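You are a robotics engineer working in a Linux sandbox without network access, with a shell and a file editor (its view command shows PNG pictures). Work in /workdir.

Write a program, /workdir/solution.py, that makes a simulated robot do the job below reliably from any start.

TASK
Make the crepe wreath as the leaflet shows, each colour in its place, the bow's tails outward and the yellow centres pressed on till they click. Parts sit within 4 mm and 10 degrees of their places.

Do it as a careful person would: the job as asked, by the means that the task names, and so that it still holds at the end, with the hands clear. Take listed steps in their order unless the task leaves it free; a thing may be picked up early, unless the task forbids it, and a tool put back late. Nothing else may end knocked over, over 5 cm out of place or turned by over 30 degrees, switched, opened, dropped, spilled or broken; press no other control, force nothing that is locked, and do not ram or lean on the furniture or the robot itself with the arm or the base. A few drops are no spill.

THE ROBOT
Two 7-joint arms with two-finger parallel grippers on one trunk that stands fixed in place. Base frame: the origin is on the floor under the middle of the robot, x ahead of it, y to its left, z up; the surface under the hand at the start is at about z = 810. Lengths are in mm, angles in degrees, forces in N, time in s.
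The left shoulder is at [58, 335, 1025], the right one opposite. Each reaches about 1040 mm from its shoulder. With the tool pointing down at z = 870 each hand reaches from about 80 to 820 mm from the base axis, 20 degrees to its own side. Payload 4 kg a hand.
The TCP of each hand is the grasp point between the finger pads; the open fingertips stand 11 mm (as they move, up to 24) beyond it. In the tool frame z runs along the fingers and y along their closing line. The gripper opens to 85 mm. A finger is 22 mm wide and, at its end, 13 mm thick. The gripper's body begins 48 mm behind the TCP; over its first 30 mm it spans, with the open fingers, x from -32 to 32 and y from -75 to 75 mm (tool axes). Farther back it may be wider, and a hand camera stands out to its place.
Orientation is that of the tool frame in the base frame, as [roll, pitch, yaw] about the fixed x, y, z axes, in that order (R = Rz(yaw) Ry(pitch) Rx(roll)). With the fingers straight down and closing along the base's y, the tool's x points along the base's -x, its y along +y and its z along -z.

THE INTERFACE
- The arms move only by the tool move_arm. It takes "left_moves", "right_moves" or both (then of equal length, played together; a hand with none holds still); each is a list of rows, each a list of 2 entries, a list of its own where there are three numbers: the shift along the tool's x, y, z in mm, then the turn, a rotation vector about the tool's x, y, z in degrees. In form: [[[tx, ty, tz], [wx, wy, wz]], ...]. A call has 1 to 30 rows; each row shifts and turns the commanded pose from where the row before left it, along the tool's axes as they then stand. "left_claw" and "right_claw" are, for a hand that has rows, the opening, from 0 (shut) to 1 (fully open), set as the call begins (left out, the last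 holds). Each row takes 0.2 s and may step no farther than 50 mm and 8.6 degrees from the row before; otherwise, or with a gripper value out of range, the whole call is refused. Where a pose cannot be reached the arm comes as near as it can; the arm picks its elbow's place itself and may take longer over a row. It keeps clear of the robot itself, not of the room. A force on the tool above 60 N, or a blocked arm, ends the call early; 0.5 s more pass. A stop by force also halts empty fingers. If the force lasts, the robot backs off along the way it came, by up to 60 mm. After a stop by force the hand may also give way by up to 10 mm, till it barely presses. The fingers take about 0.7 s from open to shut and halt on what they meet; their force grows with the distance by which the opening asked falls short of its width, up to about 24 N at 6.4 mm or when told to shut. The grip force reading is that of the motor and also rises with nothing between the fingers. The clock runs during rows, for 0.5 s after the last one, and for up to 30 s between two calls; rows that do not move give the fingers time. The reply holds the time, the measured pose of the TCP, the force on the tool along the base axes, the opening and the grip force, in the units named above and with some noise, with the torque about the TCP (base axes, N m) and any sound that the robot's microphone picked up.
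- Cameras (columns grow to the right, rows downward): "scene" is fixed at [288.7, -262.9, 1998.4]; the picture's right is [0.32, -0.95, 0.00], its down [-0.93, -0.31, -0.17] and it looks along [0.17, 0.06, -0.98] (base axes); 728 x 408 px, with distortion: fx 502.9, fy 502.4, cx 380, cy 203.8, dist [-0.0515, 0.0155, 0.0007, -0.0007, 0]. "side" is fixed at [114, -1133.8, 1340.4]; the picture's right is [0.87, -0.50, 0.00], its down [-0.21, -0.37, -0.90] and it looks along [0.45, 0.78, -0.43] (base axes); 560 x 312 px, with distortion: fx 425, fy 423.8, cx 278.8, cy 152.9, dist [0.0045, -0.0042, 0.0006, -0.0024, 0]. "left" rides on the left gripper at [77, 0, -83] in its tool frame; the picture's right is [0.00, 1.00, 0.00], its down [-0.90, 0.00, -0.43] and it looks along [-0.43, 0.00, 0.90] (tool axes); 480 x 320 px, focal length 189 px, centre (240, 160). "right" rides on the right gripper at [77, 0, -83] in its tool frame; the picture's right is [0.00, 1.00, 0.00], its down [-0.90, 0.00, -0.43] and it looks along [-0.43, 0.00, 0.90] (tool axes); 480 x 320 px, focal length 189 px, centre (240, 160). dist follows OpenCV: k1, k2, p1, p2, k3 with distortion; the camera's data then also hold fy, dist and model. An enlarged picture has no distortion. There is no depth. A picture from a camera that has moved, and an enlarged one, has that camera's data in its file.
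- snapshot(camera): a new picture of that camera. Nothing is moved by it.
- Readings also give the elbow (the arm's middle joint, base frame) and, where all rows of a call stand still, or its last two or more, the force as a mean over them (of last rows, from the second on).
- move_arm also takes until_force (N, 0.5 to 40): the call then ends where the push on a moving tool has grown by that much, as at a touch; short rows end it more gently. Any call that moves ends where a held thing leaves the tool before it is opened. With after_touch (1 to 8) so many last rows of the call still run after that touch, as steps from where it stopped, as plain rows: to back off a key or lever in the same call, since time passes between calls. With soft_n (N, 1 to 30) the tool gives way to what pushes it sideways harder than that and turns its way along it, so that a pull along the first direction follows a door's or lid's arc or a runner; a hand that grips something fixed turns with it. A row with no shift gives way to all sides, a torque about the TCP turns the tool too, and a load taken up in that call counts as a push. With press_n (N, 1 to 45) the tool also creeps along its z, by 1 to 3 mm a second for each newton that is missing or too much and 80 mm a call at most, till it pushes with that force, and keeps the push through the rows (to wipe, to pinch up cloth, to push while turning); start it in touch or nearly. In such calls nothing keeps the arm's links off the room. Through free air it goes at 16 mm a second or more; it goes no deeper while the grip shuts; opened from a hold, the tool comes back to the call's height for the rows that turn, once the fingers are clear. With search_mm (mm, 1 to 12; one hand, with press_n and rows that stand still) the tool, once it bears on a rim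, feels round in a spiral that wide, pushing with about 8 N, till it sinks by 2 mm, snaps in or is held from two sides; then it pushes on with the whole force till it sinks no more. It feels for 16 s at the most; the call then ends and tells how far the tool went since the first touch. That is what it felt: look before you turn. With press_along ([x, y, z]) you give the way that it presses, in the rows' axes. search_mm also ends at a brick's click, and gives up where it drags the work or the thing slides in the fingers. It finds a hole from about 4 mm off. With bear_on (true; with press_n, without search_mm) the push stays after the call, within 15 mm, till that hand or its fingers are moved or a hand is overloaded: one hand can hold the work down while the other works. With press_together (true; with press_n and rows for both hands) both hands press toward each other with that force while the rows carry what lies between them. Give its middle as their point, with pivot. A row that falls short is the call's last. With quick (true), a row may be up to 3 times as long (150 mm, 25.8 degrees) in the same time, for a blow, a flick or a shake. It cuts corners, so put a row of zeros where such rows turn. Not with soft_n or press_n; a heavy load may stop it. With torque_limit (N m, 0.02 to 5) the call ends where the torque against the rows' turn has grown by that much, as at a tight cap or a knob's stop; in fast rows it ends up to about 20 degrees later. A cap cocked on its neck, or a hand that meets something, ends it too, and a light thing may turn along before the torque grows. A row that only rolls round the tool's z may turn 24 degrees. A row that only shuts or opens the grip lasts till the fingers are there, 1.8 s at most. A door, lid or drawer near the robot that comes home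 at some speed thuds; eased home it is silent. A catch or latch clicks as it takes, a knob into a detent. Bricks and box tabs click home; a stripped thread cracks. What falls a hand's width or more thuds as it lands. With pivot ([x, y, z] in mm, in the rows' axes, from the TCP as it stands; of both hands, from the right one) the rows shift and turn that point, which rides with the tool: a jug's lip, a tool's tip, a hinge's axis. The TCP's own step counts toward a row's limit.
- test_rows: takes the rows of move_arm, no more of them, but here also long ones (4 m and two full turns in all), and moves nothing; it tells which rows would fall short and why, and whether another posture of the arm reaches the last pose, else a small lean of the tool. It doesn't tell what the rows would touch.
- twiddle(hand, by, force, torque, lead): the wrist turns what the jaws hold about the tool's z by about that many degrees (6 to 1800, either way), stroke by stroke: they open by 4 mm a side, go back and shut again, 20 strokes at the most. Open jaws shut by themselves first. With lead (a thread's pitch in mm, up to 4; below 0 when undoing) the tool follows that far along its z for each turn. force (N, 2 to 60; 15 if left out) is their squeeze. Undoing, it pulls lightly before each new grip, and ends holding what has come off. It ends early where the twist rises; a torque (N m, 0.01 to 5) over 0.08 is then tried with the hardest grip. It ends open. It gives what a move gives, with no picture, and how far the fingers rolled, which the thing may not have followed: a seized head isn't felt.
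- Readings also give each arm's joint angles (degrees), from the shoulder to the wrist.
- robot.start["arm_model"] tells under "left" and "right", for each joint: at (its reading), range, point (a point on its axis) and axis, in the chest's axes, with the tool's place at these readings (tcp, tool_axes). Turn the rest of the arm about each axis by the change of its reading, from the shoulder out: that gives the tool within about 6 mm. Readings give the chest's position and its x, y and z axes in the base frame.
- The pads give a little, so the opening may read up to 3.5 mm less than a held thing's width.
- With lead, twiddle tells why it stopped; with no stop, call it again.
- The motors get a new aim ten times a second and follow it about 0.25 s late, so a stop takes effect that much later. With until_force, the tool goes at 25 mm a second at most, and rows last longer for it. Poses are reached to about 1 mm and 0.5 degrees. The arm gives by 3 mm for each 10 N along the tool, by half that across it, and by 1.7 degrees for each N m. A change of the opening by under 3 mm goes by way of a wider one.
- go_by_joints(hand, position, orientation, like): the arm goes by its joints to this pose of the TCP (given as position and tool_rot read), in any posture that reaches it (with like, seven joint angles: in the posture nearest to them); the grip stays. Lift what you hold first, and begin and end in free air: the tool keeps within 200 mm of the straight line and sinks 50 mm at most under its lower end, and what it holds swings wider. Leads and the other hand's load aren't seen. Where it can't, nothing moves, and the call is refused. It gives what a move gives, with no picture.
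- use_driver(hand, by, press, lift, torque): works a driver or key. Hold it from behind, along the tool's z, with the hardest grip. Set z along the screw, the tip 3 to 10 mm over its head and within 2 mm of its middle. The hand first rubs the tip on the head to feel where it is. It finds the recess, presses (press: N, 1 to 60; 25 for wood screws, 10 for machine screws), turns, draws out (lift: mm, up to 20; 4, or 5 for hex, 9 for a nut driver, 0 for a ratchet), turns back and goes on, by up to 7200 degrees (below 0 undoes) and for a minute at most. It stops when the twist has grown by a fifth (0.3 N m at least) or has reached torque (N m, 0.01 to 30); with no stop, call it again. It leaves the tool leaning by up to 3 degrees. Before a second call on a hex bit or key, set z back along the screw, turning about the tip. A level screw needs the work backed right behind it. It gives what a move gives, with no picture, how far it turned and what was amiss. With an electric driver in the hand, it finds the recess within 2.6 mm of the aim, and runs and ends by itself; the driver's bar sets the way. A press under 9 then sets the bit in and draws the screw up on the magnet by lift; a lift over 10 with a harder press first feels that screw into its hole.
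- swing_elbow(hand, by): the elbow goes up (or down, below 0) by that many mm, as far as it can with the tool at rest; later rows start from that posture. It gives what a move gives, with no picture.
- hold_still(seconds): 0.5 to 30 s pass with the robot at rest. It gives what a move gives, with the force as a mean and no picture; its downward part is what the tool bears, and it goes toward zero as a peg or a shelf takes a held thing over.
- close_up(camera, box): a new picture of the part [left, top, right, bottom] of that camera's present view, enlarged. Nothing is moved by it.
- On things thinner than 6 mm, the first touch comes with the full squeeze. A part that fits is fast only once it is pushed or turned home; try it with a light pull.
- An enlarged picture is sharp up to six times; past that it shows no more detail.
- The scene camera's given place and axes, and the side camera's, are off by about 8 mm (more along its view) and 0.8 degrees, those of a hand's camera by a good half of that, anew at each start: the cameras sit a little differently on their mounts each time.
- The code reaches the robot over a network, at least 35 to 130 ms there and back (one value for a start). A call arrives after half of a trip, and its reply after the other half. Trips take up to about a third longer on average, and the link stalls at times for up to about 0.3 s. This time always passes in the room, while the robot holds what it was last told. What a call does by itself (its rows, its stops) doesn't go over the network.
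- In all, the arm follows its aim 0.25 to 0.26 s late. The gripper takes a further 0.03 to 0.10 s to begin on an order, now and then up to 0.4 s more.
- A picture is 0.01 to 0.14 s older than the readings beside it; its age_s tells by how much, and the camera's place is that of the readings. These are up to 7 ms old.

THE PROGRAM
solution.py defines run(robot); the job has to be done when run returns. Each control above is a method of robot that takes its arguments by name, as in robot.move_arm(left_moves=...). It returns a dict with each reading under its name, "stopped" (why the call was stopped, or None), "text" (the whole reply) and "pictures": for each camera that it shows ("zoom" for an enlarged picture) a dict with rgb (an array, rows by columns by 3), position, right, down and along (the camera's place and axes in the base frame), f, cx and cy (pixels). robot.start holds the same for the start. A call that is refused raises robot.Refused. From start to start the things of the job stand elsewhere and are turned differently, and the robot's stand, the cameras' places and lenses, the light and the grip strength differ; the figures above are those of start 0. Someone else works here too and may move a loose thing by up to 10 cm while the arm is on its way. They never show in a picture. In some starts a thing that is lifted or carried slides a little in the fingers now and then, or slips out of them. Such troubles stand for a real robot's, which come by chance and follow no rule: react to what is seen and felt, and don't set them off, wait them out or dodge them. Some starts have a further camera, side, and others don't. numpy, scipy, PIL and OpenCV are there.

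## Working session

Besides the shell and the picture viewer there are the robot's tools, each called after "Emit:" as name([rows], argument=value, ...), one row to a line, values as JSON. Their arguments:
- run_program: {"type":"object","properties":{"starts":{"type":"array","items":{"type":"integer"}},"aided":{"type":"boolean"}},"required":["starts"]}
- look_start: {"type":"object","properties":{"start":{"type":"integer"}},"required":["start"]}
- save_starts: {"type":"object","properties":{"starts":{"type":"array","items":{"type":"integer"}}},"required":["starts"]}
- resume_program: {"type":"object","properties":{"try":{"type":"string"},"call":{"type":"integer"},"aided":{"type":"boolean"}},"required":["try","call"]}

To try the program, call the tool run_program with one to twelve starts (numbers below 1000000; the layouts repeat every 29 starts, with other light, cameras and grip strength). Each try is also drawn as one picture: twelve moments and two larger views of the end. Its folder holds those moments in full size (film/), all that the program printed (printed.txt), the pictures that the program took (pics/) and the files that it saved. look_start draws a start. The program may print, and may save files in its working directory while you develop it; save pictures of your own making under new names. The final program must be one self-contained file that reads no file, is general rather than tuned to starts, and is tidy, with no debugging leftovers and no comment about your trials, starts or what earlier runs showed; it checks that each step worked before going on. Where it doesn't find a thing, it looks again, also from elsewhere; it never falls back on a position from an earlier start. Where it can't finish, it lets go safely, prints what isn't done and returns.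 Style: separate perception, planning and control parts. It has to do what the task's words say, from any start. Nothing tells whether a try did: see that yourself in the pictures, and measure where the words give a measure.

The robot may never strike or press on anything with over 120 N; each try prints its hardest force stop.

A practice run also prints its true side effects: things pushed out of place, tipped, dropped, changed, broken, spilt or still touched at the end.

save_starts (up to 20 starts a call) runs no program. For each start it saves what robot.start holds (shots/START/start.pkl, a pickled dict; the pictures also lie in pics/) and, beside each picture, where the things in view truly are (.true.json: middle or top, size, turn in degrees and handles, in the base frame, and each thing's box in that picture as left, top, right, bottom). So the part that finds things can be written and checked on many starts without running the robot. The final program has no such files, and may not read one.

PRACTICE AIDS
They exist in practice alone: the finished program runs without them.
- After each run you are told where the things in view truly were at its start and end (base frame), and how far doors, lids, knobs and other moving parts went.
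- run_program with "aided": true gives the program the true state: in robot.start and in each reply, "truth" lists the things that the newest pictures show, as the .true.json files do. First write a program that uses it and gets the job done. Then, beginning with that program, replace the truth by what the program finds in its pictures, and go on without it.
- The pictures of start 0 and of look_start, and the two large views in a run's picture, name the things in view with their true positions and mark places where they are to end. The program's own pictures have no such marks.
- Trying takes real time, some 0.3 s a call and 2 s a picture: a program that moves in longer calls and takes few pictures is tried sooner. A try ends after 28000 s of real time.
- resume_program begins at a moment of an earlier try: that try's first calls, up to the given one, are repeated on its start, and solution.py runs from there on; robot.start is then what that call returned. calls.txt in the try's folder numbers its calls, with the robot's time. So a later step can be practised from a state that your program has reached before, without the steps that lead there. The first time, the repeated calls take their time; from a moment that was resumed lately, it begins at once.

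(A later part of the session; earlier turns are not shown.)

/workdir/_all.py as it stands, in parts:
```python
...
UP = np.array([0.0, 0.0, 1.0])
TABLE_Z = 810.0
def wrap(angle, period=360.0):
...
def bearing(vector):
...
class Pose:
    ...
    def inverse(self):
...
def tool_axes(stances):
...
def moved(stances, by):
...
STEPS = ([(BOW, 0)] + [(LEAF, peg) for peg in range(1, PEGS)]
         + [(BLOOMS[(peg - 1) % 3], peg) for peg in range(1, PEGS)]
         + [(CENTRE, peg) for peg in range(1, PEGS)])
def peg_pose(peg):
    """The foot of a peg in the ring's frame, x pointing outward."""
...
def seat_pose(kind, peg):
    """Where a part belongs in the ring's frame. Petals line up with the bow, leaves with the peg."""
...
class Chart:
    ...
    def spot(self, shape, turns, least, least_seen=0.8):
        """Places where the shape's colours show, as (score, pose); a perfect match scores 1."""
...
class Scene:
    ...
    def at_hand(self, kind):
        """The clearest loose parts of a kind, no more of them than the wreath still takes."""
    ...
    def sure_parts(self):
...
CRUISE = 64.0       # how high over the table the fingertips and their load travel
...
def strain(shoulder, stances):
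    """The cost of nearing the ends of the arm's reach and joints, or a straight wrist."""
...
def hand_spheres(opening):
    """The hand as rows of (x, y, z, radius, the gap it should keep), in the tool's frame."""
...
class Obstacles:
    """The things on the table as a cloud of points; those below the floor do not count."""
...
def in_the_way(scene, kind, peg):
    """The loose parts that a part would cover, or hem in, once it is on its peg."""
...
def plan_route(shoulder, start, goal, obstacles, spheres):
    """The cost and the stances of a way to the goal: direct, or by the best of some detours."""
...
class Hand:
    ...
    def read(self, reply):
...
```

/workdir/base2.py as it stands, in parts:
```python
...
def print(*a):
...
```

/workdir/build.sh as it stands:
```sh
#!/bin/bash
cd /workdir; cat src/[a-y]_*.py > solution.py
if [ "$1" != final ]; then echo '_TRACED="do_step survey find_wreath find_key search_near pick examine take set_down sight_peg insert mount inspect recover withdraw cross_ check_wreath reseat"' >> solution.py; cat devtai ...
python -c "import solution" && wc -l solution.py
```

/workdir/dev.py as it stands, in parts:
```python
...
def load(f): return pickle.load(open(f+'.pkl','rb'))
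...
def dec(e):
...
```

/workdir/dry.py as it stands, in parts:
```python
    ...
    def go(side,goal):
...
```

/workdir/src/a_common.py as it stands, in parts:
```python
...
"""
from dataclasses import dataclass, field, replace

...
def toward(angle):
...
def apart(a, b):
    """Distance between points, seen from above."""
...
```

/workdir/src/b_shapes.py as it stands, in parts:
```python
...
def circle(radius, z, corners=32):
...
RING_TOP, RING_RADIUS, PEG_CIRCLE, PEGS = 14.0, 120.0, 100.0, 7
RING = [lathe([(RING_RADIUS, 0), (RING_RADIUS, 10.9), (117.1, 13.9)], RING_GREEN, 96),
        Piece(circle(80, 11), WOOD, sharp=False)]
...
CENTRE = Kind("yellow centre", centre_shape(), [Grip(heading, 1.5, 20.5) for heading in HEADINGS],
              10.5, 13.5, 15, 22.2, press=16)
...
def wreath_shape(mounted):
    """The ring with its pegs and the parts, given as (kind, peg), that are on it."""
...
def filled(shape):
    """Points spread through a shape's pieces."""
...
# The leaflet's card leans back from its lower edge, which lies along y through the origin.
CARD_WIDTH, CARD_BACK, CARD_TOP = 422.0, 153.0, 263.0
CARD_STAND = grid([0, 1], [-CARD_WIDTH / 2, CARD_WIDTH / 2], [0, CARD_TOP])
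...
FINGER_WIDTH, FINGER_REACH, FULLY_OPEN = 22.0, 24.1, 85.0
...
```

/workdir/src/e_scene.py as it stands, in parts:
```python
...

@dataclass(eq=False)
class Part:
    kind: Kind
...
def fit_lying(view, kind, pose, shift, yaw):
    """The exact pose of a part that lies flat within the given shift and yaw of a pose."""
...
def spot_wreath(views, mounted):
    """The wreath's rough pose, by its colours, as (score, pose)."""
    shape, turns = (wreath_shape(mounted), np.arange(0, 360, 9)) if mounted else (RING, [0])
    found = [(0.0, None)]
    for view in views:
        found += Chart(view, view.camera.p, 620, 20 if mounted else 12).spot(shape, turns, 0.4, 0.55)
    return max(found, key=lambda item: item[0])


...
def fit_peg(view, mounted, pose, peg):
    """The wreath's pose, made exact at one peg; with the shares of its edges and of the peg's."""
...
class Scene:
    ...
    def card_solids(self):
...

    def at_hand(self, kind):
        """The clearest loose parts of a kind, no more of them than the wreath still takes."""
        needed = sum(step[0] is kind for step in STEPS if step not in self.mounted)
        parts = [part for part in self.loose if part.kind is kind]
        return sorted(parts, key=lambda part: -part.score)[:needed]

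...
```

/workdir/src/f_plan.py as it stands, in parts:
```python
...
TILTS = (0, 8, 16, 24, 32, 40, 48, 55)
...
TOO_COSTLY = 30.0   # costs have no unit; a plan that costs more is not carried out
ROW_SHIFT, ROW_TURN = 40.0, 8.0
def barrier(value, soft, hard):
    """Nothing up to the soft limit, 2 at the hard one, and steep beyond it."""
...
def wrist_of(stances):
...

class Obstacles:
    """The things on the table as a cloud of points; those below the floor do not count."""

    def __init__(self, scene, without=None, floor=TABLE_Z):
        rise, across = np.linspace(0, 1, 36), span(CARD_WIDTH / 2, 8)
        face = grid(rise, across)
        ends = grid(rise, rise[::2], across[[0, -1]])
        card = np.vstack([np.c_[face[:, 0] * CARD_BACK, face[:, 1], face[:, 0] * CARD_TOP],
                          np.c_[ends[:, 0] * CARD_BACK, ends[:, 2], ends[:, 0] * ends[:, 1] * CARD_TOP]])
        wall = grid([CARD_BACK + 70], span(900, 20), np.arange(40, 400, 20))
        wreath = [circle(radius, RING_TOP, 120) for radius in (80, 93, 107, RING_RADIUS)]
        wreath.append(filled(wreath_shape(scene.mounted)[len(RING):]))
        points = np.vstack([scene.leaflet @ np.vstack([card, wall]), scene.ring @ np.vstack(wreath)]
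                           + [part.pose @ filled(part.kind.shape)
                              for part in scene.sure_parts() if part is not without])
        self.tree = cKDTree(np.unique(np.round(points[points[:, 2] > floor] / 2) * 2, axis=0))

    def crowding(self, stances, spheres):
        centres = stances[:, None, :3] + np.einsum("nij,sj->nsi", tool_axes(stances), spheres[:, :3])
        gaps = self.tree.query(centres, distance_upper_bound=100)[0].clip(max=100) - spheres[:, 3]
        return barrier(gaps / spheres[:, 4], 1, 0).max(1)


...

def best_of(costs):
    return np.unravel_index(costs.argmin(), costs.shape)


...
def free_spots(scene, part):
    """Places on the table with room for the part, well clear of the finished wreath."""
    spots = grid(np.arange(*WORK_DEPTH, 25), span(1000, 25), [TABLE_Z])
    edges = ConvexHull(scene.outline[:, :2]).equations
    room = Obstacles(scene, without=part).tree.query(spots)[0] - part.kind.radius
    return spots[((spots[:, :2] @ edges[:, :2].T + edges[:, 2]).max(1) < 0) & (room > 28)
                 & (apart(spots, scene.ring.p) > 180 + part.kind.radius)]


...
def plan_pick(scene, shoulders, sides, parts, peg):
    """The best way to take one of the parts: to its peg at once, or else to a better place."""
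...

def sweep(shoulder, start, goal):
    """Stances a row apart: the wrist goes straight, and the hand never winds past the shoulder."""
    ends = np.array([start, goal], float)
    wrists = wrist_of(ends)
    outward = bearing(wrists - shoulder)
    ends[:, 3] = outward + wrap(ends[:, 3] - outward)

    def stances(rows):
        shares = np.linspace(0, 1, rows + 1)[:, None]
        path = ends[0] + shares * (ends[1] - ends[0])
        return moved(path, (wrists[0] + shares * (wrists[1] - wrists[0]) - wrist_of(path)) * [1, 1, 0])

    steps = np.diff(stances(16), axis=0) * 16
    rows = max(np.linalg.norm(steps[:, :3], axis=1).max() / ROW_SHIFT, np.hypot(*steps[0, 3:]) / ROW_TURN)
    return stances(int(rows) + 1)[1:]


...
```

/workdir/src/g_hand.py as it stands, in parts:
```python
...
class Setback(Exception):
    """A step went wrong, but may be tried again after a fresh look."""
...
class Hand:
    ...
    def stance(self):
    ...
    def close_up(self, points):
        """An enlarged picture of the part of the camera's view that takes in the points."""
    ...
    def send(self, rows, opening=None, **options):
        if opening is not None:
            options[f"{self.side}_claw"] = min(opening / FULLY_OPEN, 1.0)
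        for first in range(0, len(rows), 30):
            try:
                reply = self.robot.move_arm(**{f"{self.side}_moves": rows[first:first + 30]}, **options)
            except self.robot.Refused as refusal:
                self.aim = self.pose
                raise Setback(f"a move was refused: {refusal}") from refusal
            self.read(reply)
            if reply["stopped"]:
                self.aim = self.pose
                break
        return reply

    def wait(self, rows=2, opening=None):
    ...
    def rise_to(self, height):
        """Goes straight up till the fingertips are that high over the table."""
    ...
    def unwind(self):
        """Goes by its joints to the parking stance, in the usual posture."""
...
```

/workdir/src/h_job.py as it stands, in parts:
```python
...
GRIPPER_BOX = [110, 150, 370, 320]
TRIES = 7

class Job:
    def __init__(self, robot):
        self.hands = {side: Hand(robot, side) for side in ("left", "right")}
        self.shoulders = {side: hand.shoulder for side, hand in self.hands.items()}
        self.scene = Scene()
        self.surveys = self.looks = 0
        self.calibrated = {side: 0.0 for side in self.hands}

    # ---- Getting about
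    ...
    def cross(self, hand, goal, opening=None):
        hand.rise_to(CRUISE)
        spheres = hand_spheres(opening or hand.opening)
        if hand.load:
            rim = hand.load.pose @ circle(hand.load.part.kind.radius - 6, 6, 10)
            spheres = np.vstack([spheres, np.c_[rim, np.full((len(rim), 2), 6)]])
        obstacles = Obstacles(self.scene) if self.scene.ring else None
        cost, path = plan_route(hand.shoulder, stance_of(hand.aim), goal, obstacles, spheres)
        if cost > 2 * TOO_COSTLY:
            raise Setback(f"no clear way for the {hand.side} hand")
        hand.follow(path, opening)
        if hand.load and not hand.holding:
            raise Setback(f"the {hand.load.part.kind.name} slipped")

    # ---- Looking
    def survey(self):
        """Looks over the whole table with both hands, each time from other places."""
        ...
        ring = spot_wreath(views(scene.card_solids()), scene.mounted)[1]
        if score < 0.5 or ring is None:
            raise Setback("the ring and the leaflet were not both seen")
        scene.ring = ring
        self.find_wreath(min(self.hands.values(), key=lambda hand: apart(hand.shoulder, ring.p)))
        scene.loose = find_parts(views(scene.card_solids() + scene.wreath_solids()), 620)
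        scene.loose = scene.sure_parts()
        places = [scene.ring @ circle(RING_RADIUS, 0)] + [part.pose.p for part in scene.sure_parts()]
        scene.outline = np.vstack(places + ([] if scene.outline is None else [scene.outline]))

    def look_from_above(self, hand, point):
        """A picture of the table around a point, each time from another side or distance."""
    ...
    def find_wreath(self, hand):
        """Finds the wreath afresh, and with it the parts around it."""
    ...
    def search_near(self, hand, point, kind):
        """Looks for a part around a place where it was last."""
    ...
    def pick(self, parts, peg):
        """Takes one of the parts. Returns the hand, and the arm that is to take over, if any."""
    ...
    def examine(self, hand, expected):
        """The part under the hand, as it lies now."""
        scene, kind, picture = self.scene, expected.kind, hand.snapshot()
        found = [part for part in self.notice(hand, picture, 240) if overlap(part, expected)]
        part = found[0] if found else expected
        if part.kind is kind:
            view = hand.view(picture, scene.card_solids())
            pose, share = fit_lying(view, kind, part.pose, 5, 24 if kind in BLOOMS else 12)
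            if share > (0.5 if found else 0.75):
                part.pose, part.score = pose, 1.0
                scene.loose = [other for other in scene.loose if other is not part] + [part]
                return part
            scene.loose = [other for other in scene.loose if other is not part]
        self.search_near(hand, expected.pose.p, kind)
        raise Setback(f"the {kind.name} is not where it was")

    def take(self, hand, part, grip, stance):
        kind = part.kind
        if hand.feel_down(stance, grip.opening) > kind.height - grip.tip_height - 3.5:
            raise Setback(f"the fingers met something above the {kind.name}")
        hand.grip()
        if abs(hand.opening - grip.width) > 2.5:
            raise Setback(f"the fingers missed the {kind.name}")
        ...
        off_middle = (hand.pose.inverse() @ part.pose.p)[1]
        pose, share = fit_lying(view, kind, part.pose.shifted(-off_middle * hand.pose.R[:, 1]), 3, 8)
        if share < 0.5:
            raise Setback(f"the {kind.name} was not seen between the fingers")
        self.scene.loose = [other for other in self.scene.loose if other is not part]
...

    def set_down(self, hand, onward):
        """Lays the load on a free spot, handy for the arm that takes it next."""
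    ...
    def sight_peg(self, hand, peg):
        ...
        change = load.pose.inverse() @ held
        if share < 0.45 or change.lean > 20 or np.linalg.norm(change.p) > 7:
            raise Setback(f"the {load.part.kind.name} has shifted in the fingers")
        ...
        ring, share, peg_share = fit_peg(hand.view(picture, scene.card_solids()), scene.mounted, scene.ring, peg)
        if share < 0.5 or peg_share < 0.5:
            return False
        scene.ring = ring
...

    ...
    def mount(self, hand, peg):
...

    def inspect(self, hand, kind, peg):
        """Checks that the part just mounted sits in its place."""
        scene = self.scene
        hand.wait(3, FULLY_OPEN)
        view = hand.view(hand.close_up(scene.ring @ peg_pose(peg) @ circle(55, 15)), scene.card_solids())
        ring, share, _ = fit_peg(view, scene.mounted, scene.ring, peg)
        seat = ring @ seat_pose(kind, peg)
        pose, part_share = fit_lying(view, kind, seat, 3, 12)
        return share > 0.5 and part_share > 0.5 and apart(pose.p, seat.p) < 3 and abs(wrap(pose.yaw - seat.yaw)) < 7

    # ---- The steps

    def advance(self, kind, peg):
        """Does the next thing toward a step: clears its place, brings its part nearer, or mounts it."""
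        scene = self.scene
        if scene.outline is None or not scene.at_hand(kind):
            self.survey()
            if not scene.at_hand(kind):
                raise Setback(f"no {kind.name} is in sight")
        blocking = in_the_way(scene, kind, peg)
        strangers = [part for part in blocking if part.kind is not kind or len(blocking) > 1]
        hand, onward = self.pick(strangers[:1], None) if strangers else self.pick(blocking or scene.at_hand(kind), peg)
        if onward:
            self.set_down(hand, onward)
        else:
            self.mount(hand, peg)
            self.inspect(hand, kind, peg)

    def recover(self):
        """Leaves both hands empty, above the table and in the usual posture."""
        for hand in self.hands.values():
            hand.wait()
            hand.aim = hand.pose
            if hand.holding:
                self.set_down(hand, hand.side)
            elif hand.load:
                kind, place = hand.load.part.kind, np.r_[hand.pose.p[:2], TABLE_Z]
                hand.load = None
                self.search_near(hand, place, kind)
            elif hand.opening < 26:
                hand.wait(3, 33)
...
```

View /workdir/m.png

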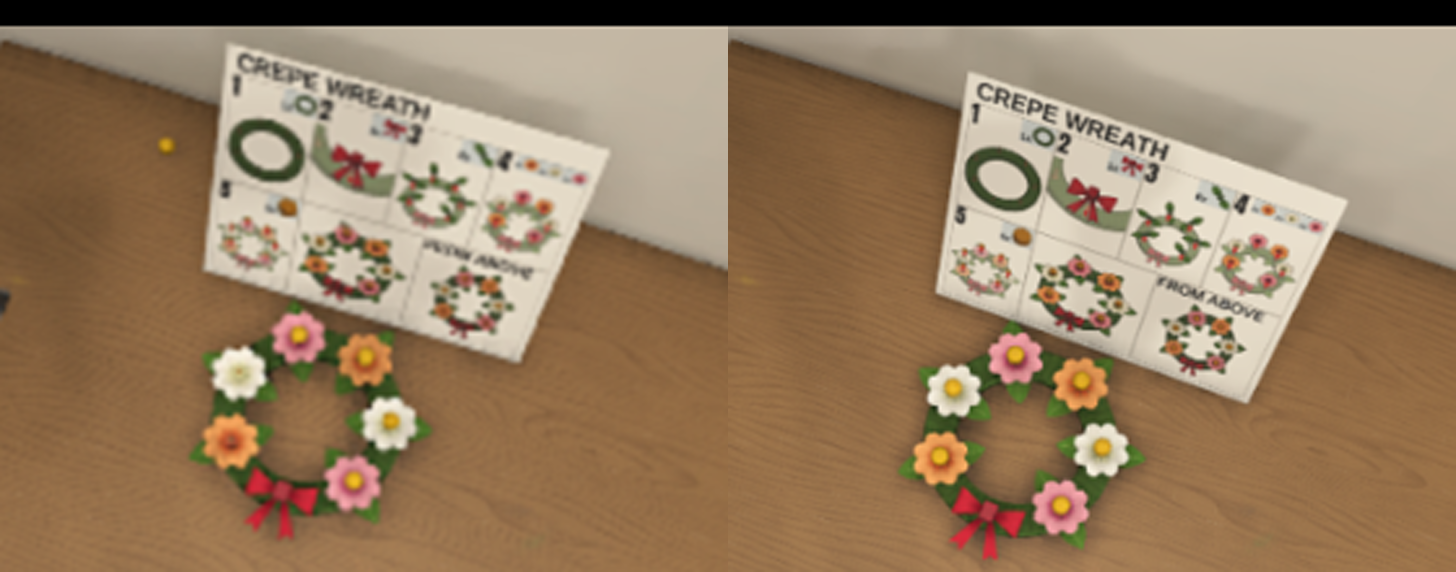

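```bash
cd /workdir; cat > t9.py <<'E'
from dev import *
sc=dec(pickle.load(open('runs/011_start8/scene_0777.pkl','rb')))
sh=np.array([58,335,1024.8])
ob=Obstacles(sc); sp=hand_spheres(85)
a=np.array([739.,-77.7,919.1,-27.7,23.8]); b=np.array([1001.7,129.,834.3+70,345.,55.])
c,path=plan_route(sh,a,b,ob,sp); print(c)
P=np.vstack([a,path]); D=np.vstack([np.linspace(P[i],P[i+1],4,endpoint=False) for i in range(len(P)-1)])
ce=D[:,None,:3]+np.einsum("nij,sj->nsi",tool_axes(D),sp[:,:3])
g=ob.tree.query(ce)[0]-sp[:,3]
for d,x,s in zip(D,g,strain(sh,D)): print(d,x.min().round(1),x.argmin(),s.round(1))
E
python t9.py
```

```text
1.6692254232266892
[739.  -77.7 919.1 -27.7  23.8] 59.7 7 0.0
[746.7  -72.93 918.69 -27.35  24.67] 55.7 0 0.0
[754.4  -68.17 918.28 -26.99  25.53] 51.8 0 0.0
[762.11 -63.4  917.87 -26.64  26.4 ] 49.0 0 0.0
[769.81 -58.64 917.46 -26.29  27.27] 47.0 0 0.0
[777.47 -53.62 917.04 -25.94  28.13] 46.3 0 0.0
[785.12 -48.6  916.63 -25.58  29.  ] 47.3 0 0.0
[792.78 -43.58 916.22 -25.23  29.87] 49.8 0 0.0
[800.44 -38.57 915.81 -24.88  30.73] 53.0 0 0.0
[808.03 -33.3  915.4  -24.52  31.6 ] 56.8 0 0.0
[815.62 -28.03 914.99 -24.17  32.47] 61.8 0 0.0
[823.2  -22.77 914.58 -23.82  33.33] 58.9 9 0.0
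[830.79 -17.5  914.17 -23.47  34.2 ] 52.4 9 0.0
[838.29 -11.98 913.76 -23.11  35.07] 46.9 9 0.0
[845.78  -6.47 913.34 -22.76  35.93] 42.5 9 0.0
[853.27  -0.95 912.93 -22.41  36.8 ] 39.5 9 0.0
[860.77   4.57 912.52 -22.06  37.67] 37.5 9 0.0
[868.14  10.33 912.11 -21.7   38.53] 37.4 9 0.0
[875.52  16.09 911.7  -21.35  39.4 ] 39.3 9 0.0
[882.89  21.85 911.29 -21.    40.27] 36.4 2 0.0
[890.27  27.61 910.88 -20.64  41.13] 30.4 2 0.0
[897.5   33.61 910.47 -20.29  42.  ] 23.9 2 0.0
[904.73  39.61 910.06 -19.94  42.87] 17.9 2 0.0
[911.97  45.61 909.64 -19.59  43.73] 11.2 2 0.0
[919.2   51.61 909.23 -19.23  44.6 ] 5.1 2 0.0
[926.27  57.84 908.82 -18.88  45.47] -1.1 2 0.0
[933.34  64.07 908.41 -18.53  46.33] -2.4 2 0.0
[940.41  70.3  908.   -18.17  47.2 ] 0.7 2 0.0
[947.47  76.53 907.59 -17.82  48.07] 4.9 4 0.1
[954.36  82.99 907.18 -17.47  48.93] 5.9 4 0.1
[961.24  89.44 906.77 -17.12  49.8 ] 10.1 4 0.2
[968.12  95.89 906.36 -16.76  50.67] 16.3 4 0.3
[975.   102.35 905.94 -16.41  51.53] 22.7 4 0.5
[981.68 109.01 905.53 -16.06  52.4 ] 29.2 4 0.7
[988.35 115.67 905.12 -15.71  53.27] 35.6 4 0.9
[995.03 122.34 904.71 -15.35  54.13] 42.2 4 1.1
```

```bash
cd /workdir; cp -r src src_v1; python - <<'E'
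import re
def sub(f,a,b):
    s=open(f).read(); assert s.count(a)==1,(f,a,s.count(a)); open(f,'w').write(s.replace(a,b))
f='src/f_plan.py'
s=open(f).read()
i=s.index('class Obstacles:'); j=s.index('def best_of')
s=s[:i]+'''def card_distance(leaflet, points):
    """How far points are from the leaflet with its stand, or from the wall behind it."""
    x, y, z = np.moveaxis(leaflet.inverse() @ points, -1, 0)
    slope = np.hypot(CARD_BACK, CARD_TOP)
    beyond = np.array([(z * CARD_BACK - x * CARD_TOP) / slope, abs(y) - CARD_WIDTH / 2,
                       (x * CARD_BACK + z * CARD_TOP) / slope - slope])
    distance = np.linalg.norm(beyond.clip(min=0), axis=0) + beyond.max(0).clip(max=0)
    return np.minimum(distance, WALL_BEHIND_CARD - x)


class Obstacles:
    """The leaflet, and the other things as a cloud of points; those below the floor do not count."""

    def __init__(self, scene, without=None, floor=TABLE_Z):
        wreath = [circle(radius, RING_TOP, 120) for radius in (80, 93, 107, RING_RADIUS)]
        wreath.append(filled(wreath_shape(scene.mounted)[len(RING):]))
        parts = [part.pose @ filled(part.kind.shape) for part in scene.sure_parts() if part is not without]
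        points = np.vstack([scene.ring @ np.vstack(wreath)] + parts)
        self.tree = cKDTree(np.unique(np.round(points[points[:, 2] > floor] / 2) * 2, axis=0))
        self.leaflet = scene.leaflet

    def room(self, points):
        return np.minimum(self.tree.query(points)[0], card_distance(self.leaflet, points))

    def crowding(self, stances, spheres, card_gap=26):
        centres = stances[:, None, :3] + np.einsum("nij,sj->nsi", tool_axes(stances), spheres[:, :3])
        radii, wanted = spheres[:, 3], spheres[:, 4]
        gaps, low = np.full(centres.shape[:2], 90.0), centres[..., 2] - radii - wanted < self.tree.maxes[2]
        gaps[low] = self.tree.query(centres[low], distance_upper_bound=90)[0].clip(max=90)
        return np.maximum(barrier((gaps - radii) / wanted, 1, 0),
                          barrier(card_distance(self.leaflet, centres) - radii, card_gap, 8)).max(1)


def effort(shoulder, stances, obstacles, spheres):
    cost = strain(shoulder, stances)
    possible = cost < TOO_COSTLY
    cost[possible] += obstacles.crowding(stances[possible], spheres)
    return cost


def station_cost(shoulder, stances, obstacles, rise):
    """The cost of working at the stances, and of looking with open fingers from the rise above them."""
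    narrow, wide = hand_spheres(31), hand_spheres(FULLY_OPEN)
    swing = wrap(stances[..., 3] - bearing(wrist_of(stances) - shoulder))
    return (np.maximum(effort(shoulder, stances, obstacles, narrow),
                       effort(shoulder, moved(stances, rise * UP), obstacles, wide))
            + (stances[..., 4] / 25) ** 2 + (swing / 130) ** 2)


'''+s[j:]
s=s.replace("room = Obstacles(scene, without=part).tree.query(spots)[0] - part.kind.radius","room = Obstacles(scene, without=part).room(spots) - part.kind.radius")
i=s.index('def sweep(')
s=s[:i]+'''def sweep(shoulder, start, goal, per_row=1):
    """Stances a row apart: the wrist goes straight, and the hand never winds past the shoulder."""
    ends = np.array([start, goal], float)
    wrists = wrist_of(ends)
    outward = bearing(wrists - shoulder)
    ends[:, 3] = outward + wrap(ends[:, 3] - outward)

    def stances(count):
        shares = np.linspace(0, 1, count + 1)[:, None]
        path = ends[0] + shares * (ends[1] - ends[0])
        return moved(path, (wrists[0] + shares * (wrists[1] - wrists[0]) - wrist_of(path)) * [1, 1, 0])

    steps = np.diff(stances(16), axis=0) * 16
    rows = max(np.linalg.norm(steps[:, :3], axis=1).max() / ROW_SHIFT, np.hypot(*steps[0, 3:]) / ROW_TURN)
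    return stances((int(rows) + 1) * per_row)[1:]


def plan_route(shoulder, start, goal, obstacles, spheres):
    """A way to the goal, direct or by the best of some detours.

    Returns by how much it is worse than its two ends, and its stances.
    """
    per_row = 5

    def costs(stances):
        crowding = obstacles.crowding(stances, spheres, 40) if obstacles else np.zeros(len(stances))
        return np.array([strain(shoulder, stances) / 2, crowding])

    at_ends = costs(np.array([start, goal]))

    def route(*stops):
        path = np.vstack([sweep(shoulder, a, b, per_row) for a, b in zip(stops, stops[1:])])
        ends = np.array([start, goal])[:, None, :3]
        nearness = np.exp(-(np.linalg.norm(path[:, :3] - ends, axis=2) / 50) ** 2)
        excess = (costs(path) - (at_ends[..., None] * nearness).max(1)).clip(min=0)
        return excess.max(1).sum(), path[per_row - 1::per_row]

    routes = [route(start, goal)]
    if routes[0][0] > 0.6:
        random, direct = np.random.default_rng(0), routes[0][1]
        offsets = random.normal(size=(400, 5)) * [90, 90, 30, 30, 10] * random.uniform(0.2, 1.3, (400, 1))
        offsets[:, 2] = abs(offsets[:, 2]) + abs(offsets[:, 4])
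        stops = direct[random.integers(len(direct), size=400)] + offsets
        stops[:, 4] = stops[:, 4].clip(0, TILTS[-1])
        routes += [route(start, stop, goal) for stop in stops]
    return min(routes, key=lambda found: found[0] + 0.03 * len(found[1]))


'''
open(f,'w').write(s)
sub('src/b_shapes.py',"CARD_WIDTH, CARD_BACK, CARD_TOP = 422.0, 153.0, 263.0","CARD_WIDTH, CARD_BACK, CARD_TOP, WALL_BEHIND_CARD = 422.0, 153.0, 263.0, 223.0")
E
cat dry.py; cat > t9.py <<'E'
from dev import *
import time
sc=dec(pickle.load(open('runs/011_start8/scene_0777.pkl','rb')))
shs={'left':np.array([58,335,1024.8]),'right':np.array([58,-335,1024.8])};sh=shs['left']
pl=plan_pick(sc,shs,shs,sc.at_hand(CENTRE),6);print(pl.cost,pl.stance)
ob=Obstacles(sc); sp=hand_spheres(85)
a=np.array([739.,-77.7,919.1,-27.7,23.8]); b=moved(pl.stance,70*UP)
t=time.time();c,path=plan_route(sh,a,b,ob,sp); print(c,time.time()-t)
D=np.vstack([a,path])
ce=D[:,None,:3]+np.einsum("nij,sj->nsi",tool_axes(D),sp[:,:3])
g=card_distance(sc.leaflet,ce)-sp[:,3]
for d,x,s in zip(D,g,strain(sh,D)): print(d,x.min().round(1),x.argmin(),s.round(1))
E
python t9.py
```

```text
# dry run of the planner on true layouts
from dev import *
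import _all,time,sys
from tr import truth
from t7 import NAME
SH={'left':np.array([58,335,1025.]),'right':np.array([58,-335,1025.])}
def scene_of(st):
    T=truth(st);rt=[t for t in T if 'ring' in t['name']][0];ring=Pose.level([*rt['centre'][:2],810],rt['yaw']-90)
    if os.path.exists(f'scene{st}.pkl'):
        L,LR,Rp,RR,P=pickle.load(open(f'scene{st}.pkl','rb'));S=Scene(Pose(L,LR),ring);S.loose=[Part(KINDS[k],Pose(p,R),s) for k,p,R,s in P];S.loose=S.sure_parts()
    S.outline=np.vstack([S.ring@circle(120,0)]+[p.pose.p for p in S.sure_parts()]);return S
def dry(st):
    S=scene_of(st);at={s:np.array([290,500*g,1140,15*g,0.]) for s,g in (('left',1),('right',-1))};park=dict(at);out=[];t0=time.time()
    def go(side,goal):
        worst=0
        for o,g in [(o,park[o]) for o in at if o!=side and apart(at[o],park[o])>40]+[(side,goal)]:
            c,p=plan_route(SH[o],at[o],g,Obstacles(S),hand_spheres(40));at[o]=g;worst=max(worst,c)
        return worst
    v=[plan_vantage(S,SH['right'],S.ring.p,d,sd)[0] for d in (340,420) for sd in (1,-1)]
    for kind,peg in STEPS:
        for it in range(5):
            bl=in_the_way(S,kind,peg);sg=[p for p in bl if p.kind is not kind or len(bl)>1]
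            P=plan_pick(S,SH,SH,sg[:1],None) if sg else plan_pick(S,SH,SH,bl or S.at_hand(kind),peg)
            w=go(P.side,moved(P.stance,70*UP));S.loose.remove(P.part);g=stance_of(P.part.pose.inverse()@pose_of(P.stance))[None]
            tag=f"{P.part.kind.name[:2]}{peg}{P.side[0]}t{P.stance[4]:.0f}c{P.cost:.0f}"
            if P.onward:
                c,s=plan_spots(S,SH[P.side],P.part,g,SH[P.onward]);s=s[best_of(c)];w=max(w,go(P.side,moved(s,64*UP)));q=pose_of(s)@pose_of(g[0]).inverse()
                P.part.pose=Pose.level(q.p,q.yaw);P.part.moves+=1;S.loose.append(P.part);out.append(tag+('>>' if sg else '>')+(f'!{w:.0f}' if w>5 else ''))
            else:
                c,s,l=plan_seats(S,SH[P.side],kind,peg,g);b=best_of(c);w=max(w,go(P.side,l[b]));w=max(w,go(P.side,moved(s[b],(50-kind.seat)*UP)));S.mounted.append((kind,peg));out.append(tag+(f'!{w:.0f}' if w>5 else ''));break
        else: out.append('STUCK');break
    print(st,np.round(v),' '.join(out),'%.0fs'%(time.time()-t0),flush=True)
if __name__=='__main__':
    for st in sys.argv[1:]: dry(int(st))
13.01733307330237 [1001.74  129.03  834.33  345.     55.  ]
0.021975315981088418 1.6009681224822998
[739.  -77.7 919.1 -27.7  23.8] 132.4 9 0.0
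[762.09 -47.91 924.08 -27.24  25.79] 114.8 9 0.0
[785.09 -17.91 929.07 -26.78  27.79] 97.3 9 0.0
[808.    12.32 934.05 -26.32  29.78] 85.6 9 0.0
[830.8   42.76 939.03 -25.86  31.77] 86.7 9 0.0
[853.48  73.43 944.02 -25.4   33.76] 81.6 2 0.0
[876.02 104.33 949.   -24.93  35.76] 74.0 2 0.0
[909.26 107.22 937.83 -22.45  40.57] 47.6 2 0.0
[941.48 112.38 926.67 -19.97  45.38] 40.5 2 0.1
[972.4  119.7  915.5  -17.48  50.19] 38.2 4 0.5
[1001.74  129.03  904.33  -15.     55.  ] 45.8 4 1.5
```

```bash
cd /workdir; python - <<'E'
def sub(f,a,b):
    s=open(f).read(); assert s.count(a)==1,(f,a,s.count(a)); open(f,'w').write(s.replace(a,b))
f='src/h_job.py'
sub(f,"if cost > 2 * TOO_COSTLY:","if cost > TOO_COSTLY / 2:")
sub(f,"if share > (0.5 if found else 0.75):","if share > (FAIR_FIT if found else 0.75):")
sub(f,"""        if share < 0.5:
            raise Setback(f"the {kind.name} was not seen""","""        if share < FAIR_FIT:
            raise Setback(f"the {kind.name} was not seen""")
sub(f,"if share < 0.45 or change.lean","if share < FAIR_FIT or change.lean")
sub(f,"if share < 0.5 or peg_share < 0.5:","if min(share, peg_share) < FAIR_FIT:")
sub(f,"TRIES = 7","FAIR_FIT = 0.42     # the least share of a shape's edges that must be found for it to count as seen\nTRIES = 7")
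s=open(f).read()
i=s.index('    def inspect(self'); 
s=s[:i]+'''    def inspect(self, hand, kind, peg):
        """Whether the top part on a peg is seen to sit in its place."""
        scene = self.scene
        view = hand.view(hand.close_up(scene.ring @ peg_pose(peg) @ circle(55, 15)), scene.card_solids())
        ring, share, _ = fit_peg(view, scene.mounted, scene.ring, peg)
        seat = ring @ seat_pose(kind, peg)
        pose, part_share = fit_lying(view, kind, seat, 3, 12)
        return bool(min(share, part_share) > FAIR_FIT and apart(pose.p, seat.p) < 3
                    and abs(wrap(pose.yaw - seat.yaw)) < 7)

    def confirm(self, hand, kind, peg):
        """Looks at a mounted part, from elsewhere if in doubt, and strikes it off if it is not on."""
        hand.wait(3, FULLY_OPEN)
        for _ in range(3):
            if self.inspect(hand, kind, peg):
                return
            self.find_wreath(hand)
        self.scene.mounted.remove((kind, peg))
        raise Setback(f"the {kind.name} does not sit right")

    # ---- The steps

    def advance(self, kind, peg):
        """Does the next thing toward a step: clears its place, brings its part nearer, or mounts it."""
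        scene = self.scene
        if self.in_doubt or not scene.at_hand(kind):
            self.survey()
            if not scene.at_hand(kind):
                raise Setback(f"no {kind.name} is in sight")
        blocking = in_the_way(scene, kind, peg)
        strangers = [part for part in blocking if part.kind is not kind or len(blocking) > 1]
        if strangers:
            hand, onward = self.pick(strangers[:1], None)
        else:
            hand, onward = self.pick(blocking or scene.at_hand(kind), peg)
        if onward:
            self.set_down(hand, onward)
        else:
            self.mount(hand, peg)
            self.confirm(hand, kind, peg)

    def recover(self):
        """Leaves both hands empty, above the table and in the usual posture."""
        for hand in self.hands.values():
            hand.wait()
            hand.aim = hand.pose
            if hand.holding:
                self.set_down(hand, hand.side)
            elif hand.load:
                kind, place = hand.load.part.kind, np.r_[hand.pose.p[:2], TABLE_Z]
                hand.load = None
                self.search_near(hand, place, kind)
            elif hand.opening < 26:
                hand.wait(3, 33)
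            hand.rise_to(CRUISE)
            if hand.joints[5] < 0 or abs(hand.joints[4:]).max() > 168:
                hand.go(moved(hand.stance, 120 * UP - 80 * toward(hand.stance[3])))
                hand.unwind()

    def work(self):
        """Takes the steps in their order. Returns the setback that made it give up, if any."""
        setbacks, rounds, troubled = Counter(), Counter(), False
        while troubled or self.scene.steps_left():
            step = (self.scene.steps_left() or [None])[0]
            rounds[step] += 1
            try:
                if troubled:
                    self.recover()
                    troubled = False
                elif rounds[step] > 5 * TRIES:
                    return Setback("no headway was made")
                else:
                    self.advance(*step)
            except Setback as setback:
                setbacks[step], troubled = setbacks[step] + 1, True
                self.in_doubt |= isinstance(setback, Bump) or setbacks[step] % 3 == 0
                if setbacks[step] == TRIES:
                    return setback
        return None

    def withdraw(self):
        """Lays down what a hand still holds, and takes both hands away from the work."""
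        for hand in self.hands.values():
            for _ in range(3):
                with suppress(Setback):
                    if hand.holding:
                        self.set_down(hand, hand.side)
                    hand.load = None
                    self.cross(hand, hand.park, FULLY_OPEN)
                    break


def run(robot):
    job = Job(robot)
    setback = job.work()
    job.withdraw()
    if job.scene.steps_left():
        print(f"Gave up: {setback}. Not done:",
              ", ".join(f"{kind.name} on peg {peg}" for kind, peg in job.scene.steps_left()))
'''
open(f,'w').write(s)
sub(f,"        self.surveys = self.looks = 0\n","        self.surveys = self.looks = 0\n        self.in_doubt = True    # whether the table has to be surveyed before the next step\n")
sub(f,"else [scene.outline]))\n","else [scene.outline]))\n        self.in_doubt = False\n")
sub('src/a_common.py',"from dataclasses import","from collections import Counter\nfrom contextlib import suppress\nfrom dataclasses import")
sub('src/e_scene.py',"    def at_hand(self, kind):","    def steps_left(self):\n        return [step for step in STEPS if step not in self.mounted]\n\n    def at_hand(self, kind):")
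sub('src/e_scene.py',"for step in STEPS if step not in self.mounted)","for step in self.steps_left())")
g='src/g_hand.py'
sub(g,'''@dataclass
class Load:''','''class Bump(Setback):
    """The hand met something where it expected free air."""


@dataclass
class Load:''')
sub(g,'''        if reply["stopped"]:
            raise Setback(f"the {self.side} arm was stopped on its way")
''','''        if self.load and not self.holding:
            raise Setback(f"the {self.load.part.kind.name} slipped")
        if reply["stopped"] or np.linalg.norm(self.force) > 6:
            raise Bump(f"the {self.side} arm met something on its way")
''')
sub(f,'''        if hand.load and not hand.holding:
            raise Setback(f"the {hand.load.part.kind.name} slipped")
''','')
sub('build.sh','do_step survey','advance confirm survey')
sub('src/e_scene.py',"spot(shape, turns, 0.4, 0.55)","spot(shape, turns, 0.3, 0.55)")
E
./build.sh; time python dry.py 0 8 3 14 2>&1 | tail; cat tr.py | head -20; cat lay.py | head -30
```

```text
1676 solution.py
0 [0. 0. 0. 0.] bo0rt0c1 le1rt0c0 le2rt0c0 ye3rt16c2>> le3rt0c0 le4rt16c2 le5lt8c1 le6rt16c2 pi1rt0c1 wh2rt0c1 or3rt0c1 pi4lt16c2 wh5lt0c1 or6lt0c1 ye1rt0c0 ye2rt0c0 ye3rt0c0 ye4rt0c0 ye5lt0c0 ye6rt16c3 24s
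8 [0. 0. 0. 0.] bo0rt24c3 le1rt0c0 le2rt8c1 le3rt16c1 le4rt16c2 le5rt8c1 le6rt32c4 pi1rt0c1 wh2rt8c1 or3rt16c2 pi4rt16c2 wh5rt8c2 or6lt24c3 ye1rt0c0 ye2rt8c0 ye3rt16c1 ye4rt16c2 ye5lt24c2 ye6lt55c13> ye6rt0c0 24s
3 [0. 0. 0. 0.] bo0rt24c4 le1rt0c0 le2rt0c0 le3rt0c0 le4rt0c0 le5rt0c0 le6rt0c1 pi1rt0c1 wh2lt0c1 or3lt0c1 pi4lt0c1 wh5lt0c1 or6lt0c1 ye1rt0c0 ye2lt0c0 ye3lt0c0 ye4rt8c0 ye5lt8c1 ye6rt16c1 20s
14 [0. 0. 0. 0.] bo0rt8c2 le1rt8c1 le2rt8c1 le3rt8c1 le4rt0c0 le5rt0c0 le6rt40c6> le6rt0c0 pi1rt8c1 wh2rt8c1 or3rt8c1 pi4lt8c1 wh5rt8c1 or6lt24c3 ye1rt8c0 ye2rt8c1 ye3rt8c0 ye4lt8c0 ye5lt8c0 ye6rt24c2 20s
import json,glob,pickle,numpy as np
def truth(i):
    out=[]
    for f in glob.glob(f'shots/{i}/pics/*.true.json'):
        for t in json.load(open(f))['things']:
            if not any(o['name']==t['name'] and o['centre']==t['centre'] for o in out): out.append(t)
    return out
if __name__=='__main__':
  for i in range(29):
    T=truth(i); s=pickle.load(open(f'shots/{i}/start.pkl','rb'))
    print(i,list(s['pictures']),'scene',s['pictures']['scene']['position'],s['pictures']['scene']['rgb'].shape, s['pictures']['right']['rgb'].shape,s['pictures']['right']['f'], 'L',s['left_position'],s['left_tool_rot'],'R',s['right_position'],s['right_tool_rot'], s['chest position'])
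    from collections import defaultdict
    d=defaultdict(list)
    for t in T: d[t['name']].append(t)
    for k in sorted(d): print('    ',k,d[k][0]['size'],d[k][0]['foot_top_z'],[(int(t['centre'][0]),int(t['centre'][1]),int(t['yaw'])) for t in d[k]])
from dev import *
from tr import truth
from t7 import NAME
ims=[]
col={'bow':(255,0,0),'leaf pair':(0,160,0),'white bloom':(120,120,120),'pink bloom':(255,100,200),'orange bloom':(255,140,0),'yellow centre':(200,200,0)}
for i in range(29):
    im=np.full((230,380,3),255,np.uint8)
    def px(p): return (int(160-p[1]/4.2),int(260-p[0]/4.2))
    for t in truth(i):
        if t['name'] in NAME:
            k=NAME[t['name']];c=np.array(t['centre'])-(19.6*toward(t['yaw']) if k is BOW else 0)
            for pc in placed(k.shape,Pose.level(c,t['yaw'])):
                if pc.colour is not None: cv2.fillPoly(im,[cv2.convexHull(np.array([px(p) for p in pc.points]))],col[k.name])
        elif 'ring' in t['name']:
            cv2.circle(im,px(t['centre']),int(120/4.2),(0,90,0),2);cv2.circle(im,px(t['centre']),int(160/4.2),(190,190,190),1)
            cv2.circle(im,px(np.array(t['centre'])+100*toward(t['yaw']-90)),3,(255,0,0),-1)
        else:
            c=np.array(t['centre']);s=t['size']
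            P=Pose.level(c,t['yaw'])@oblong(s[0]/2,s[1]/2,0);cv2.polylines(im,[np.array([px(p) for p in P])],True,(0,0,255),1)
            if i<2: print(t)
    for y in (335,-335): cv2.circle(im,px((58,y)),int(660/4.2),(200,200,255),1)
    cv2.putText(im,str(i),(5,15),0,.5,(0,0,0));cv2.rectangle(im,(0,0),(379,229),(0,0,0));ims.append(im)
sheet(ims,5)
real	1m29.283s
user	1m25.938s
sys	0m1.279s
```

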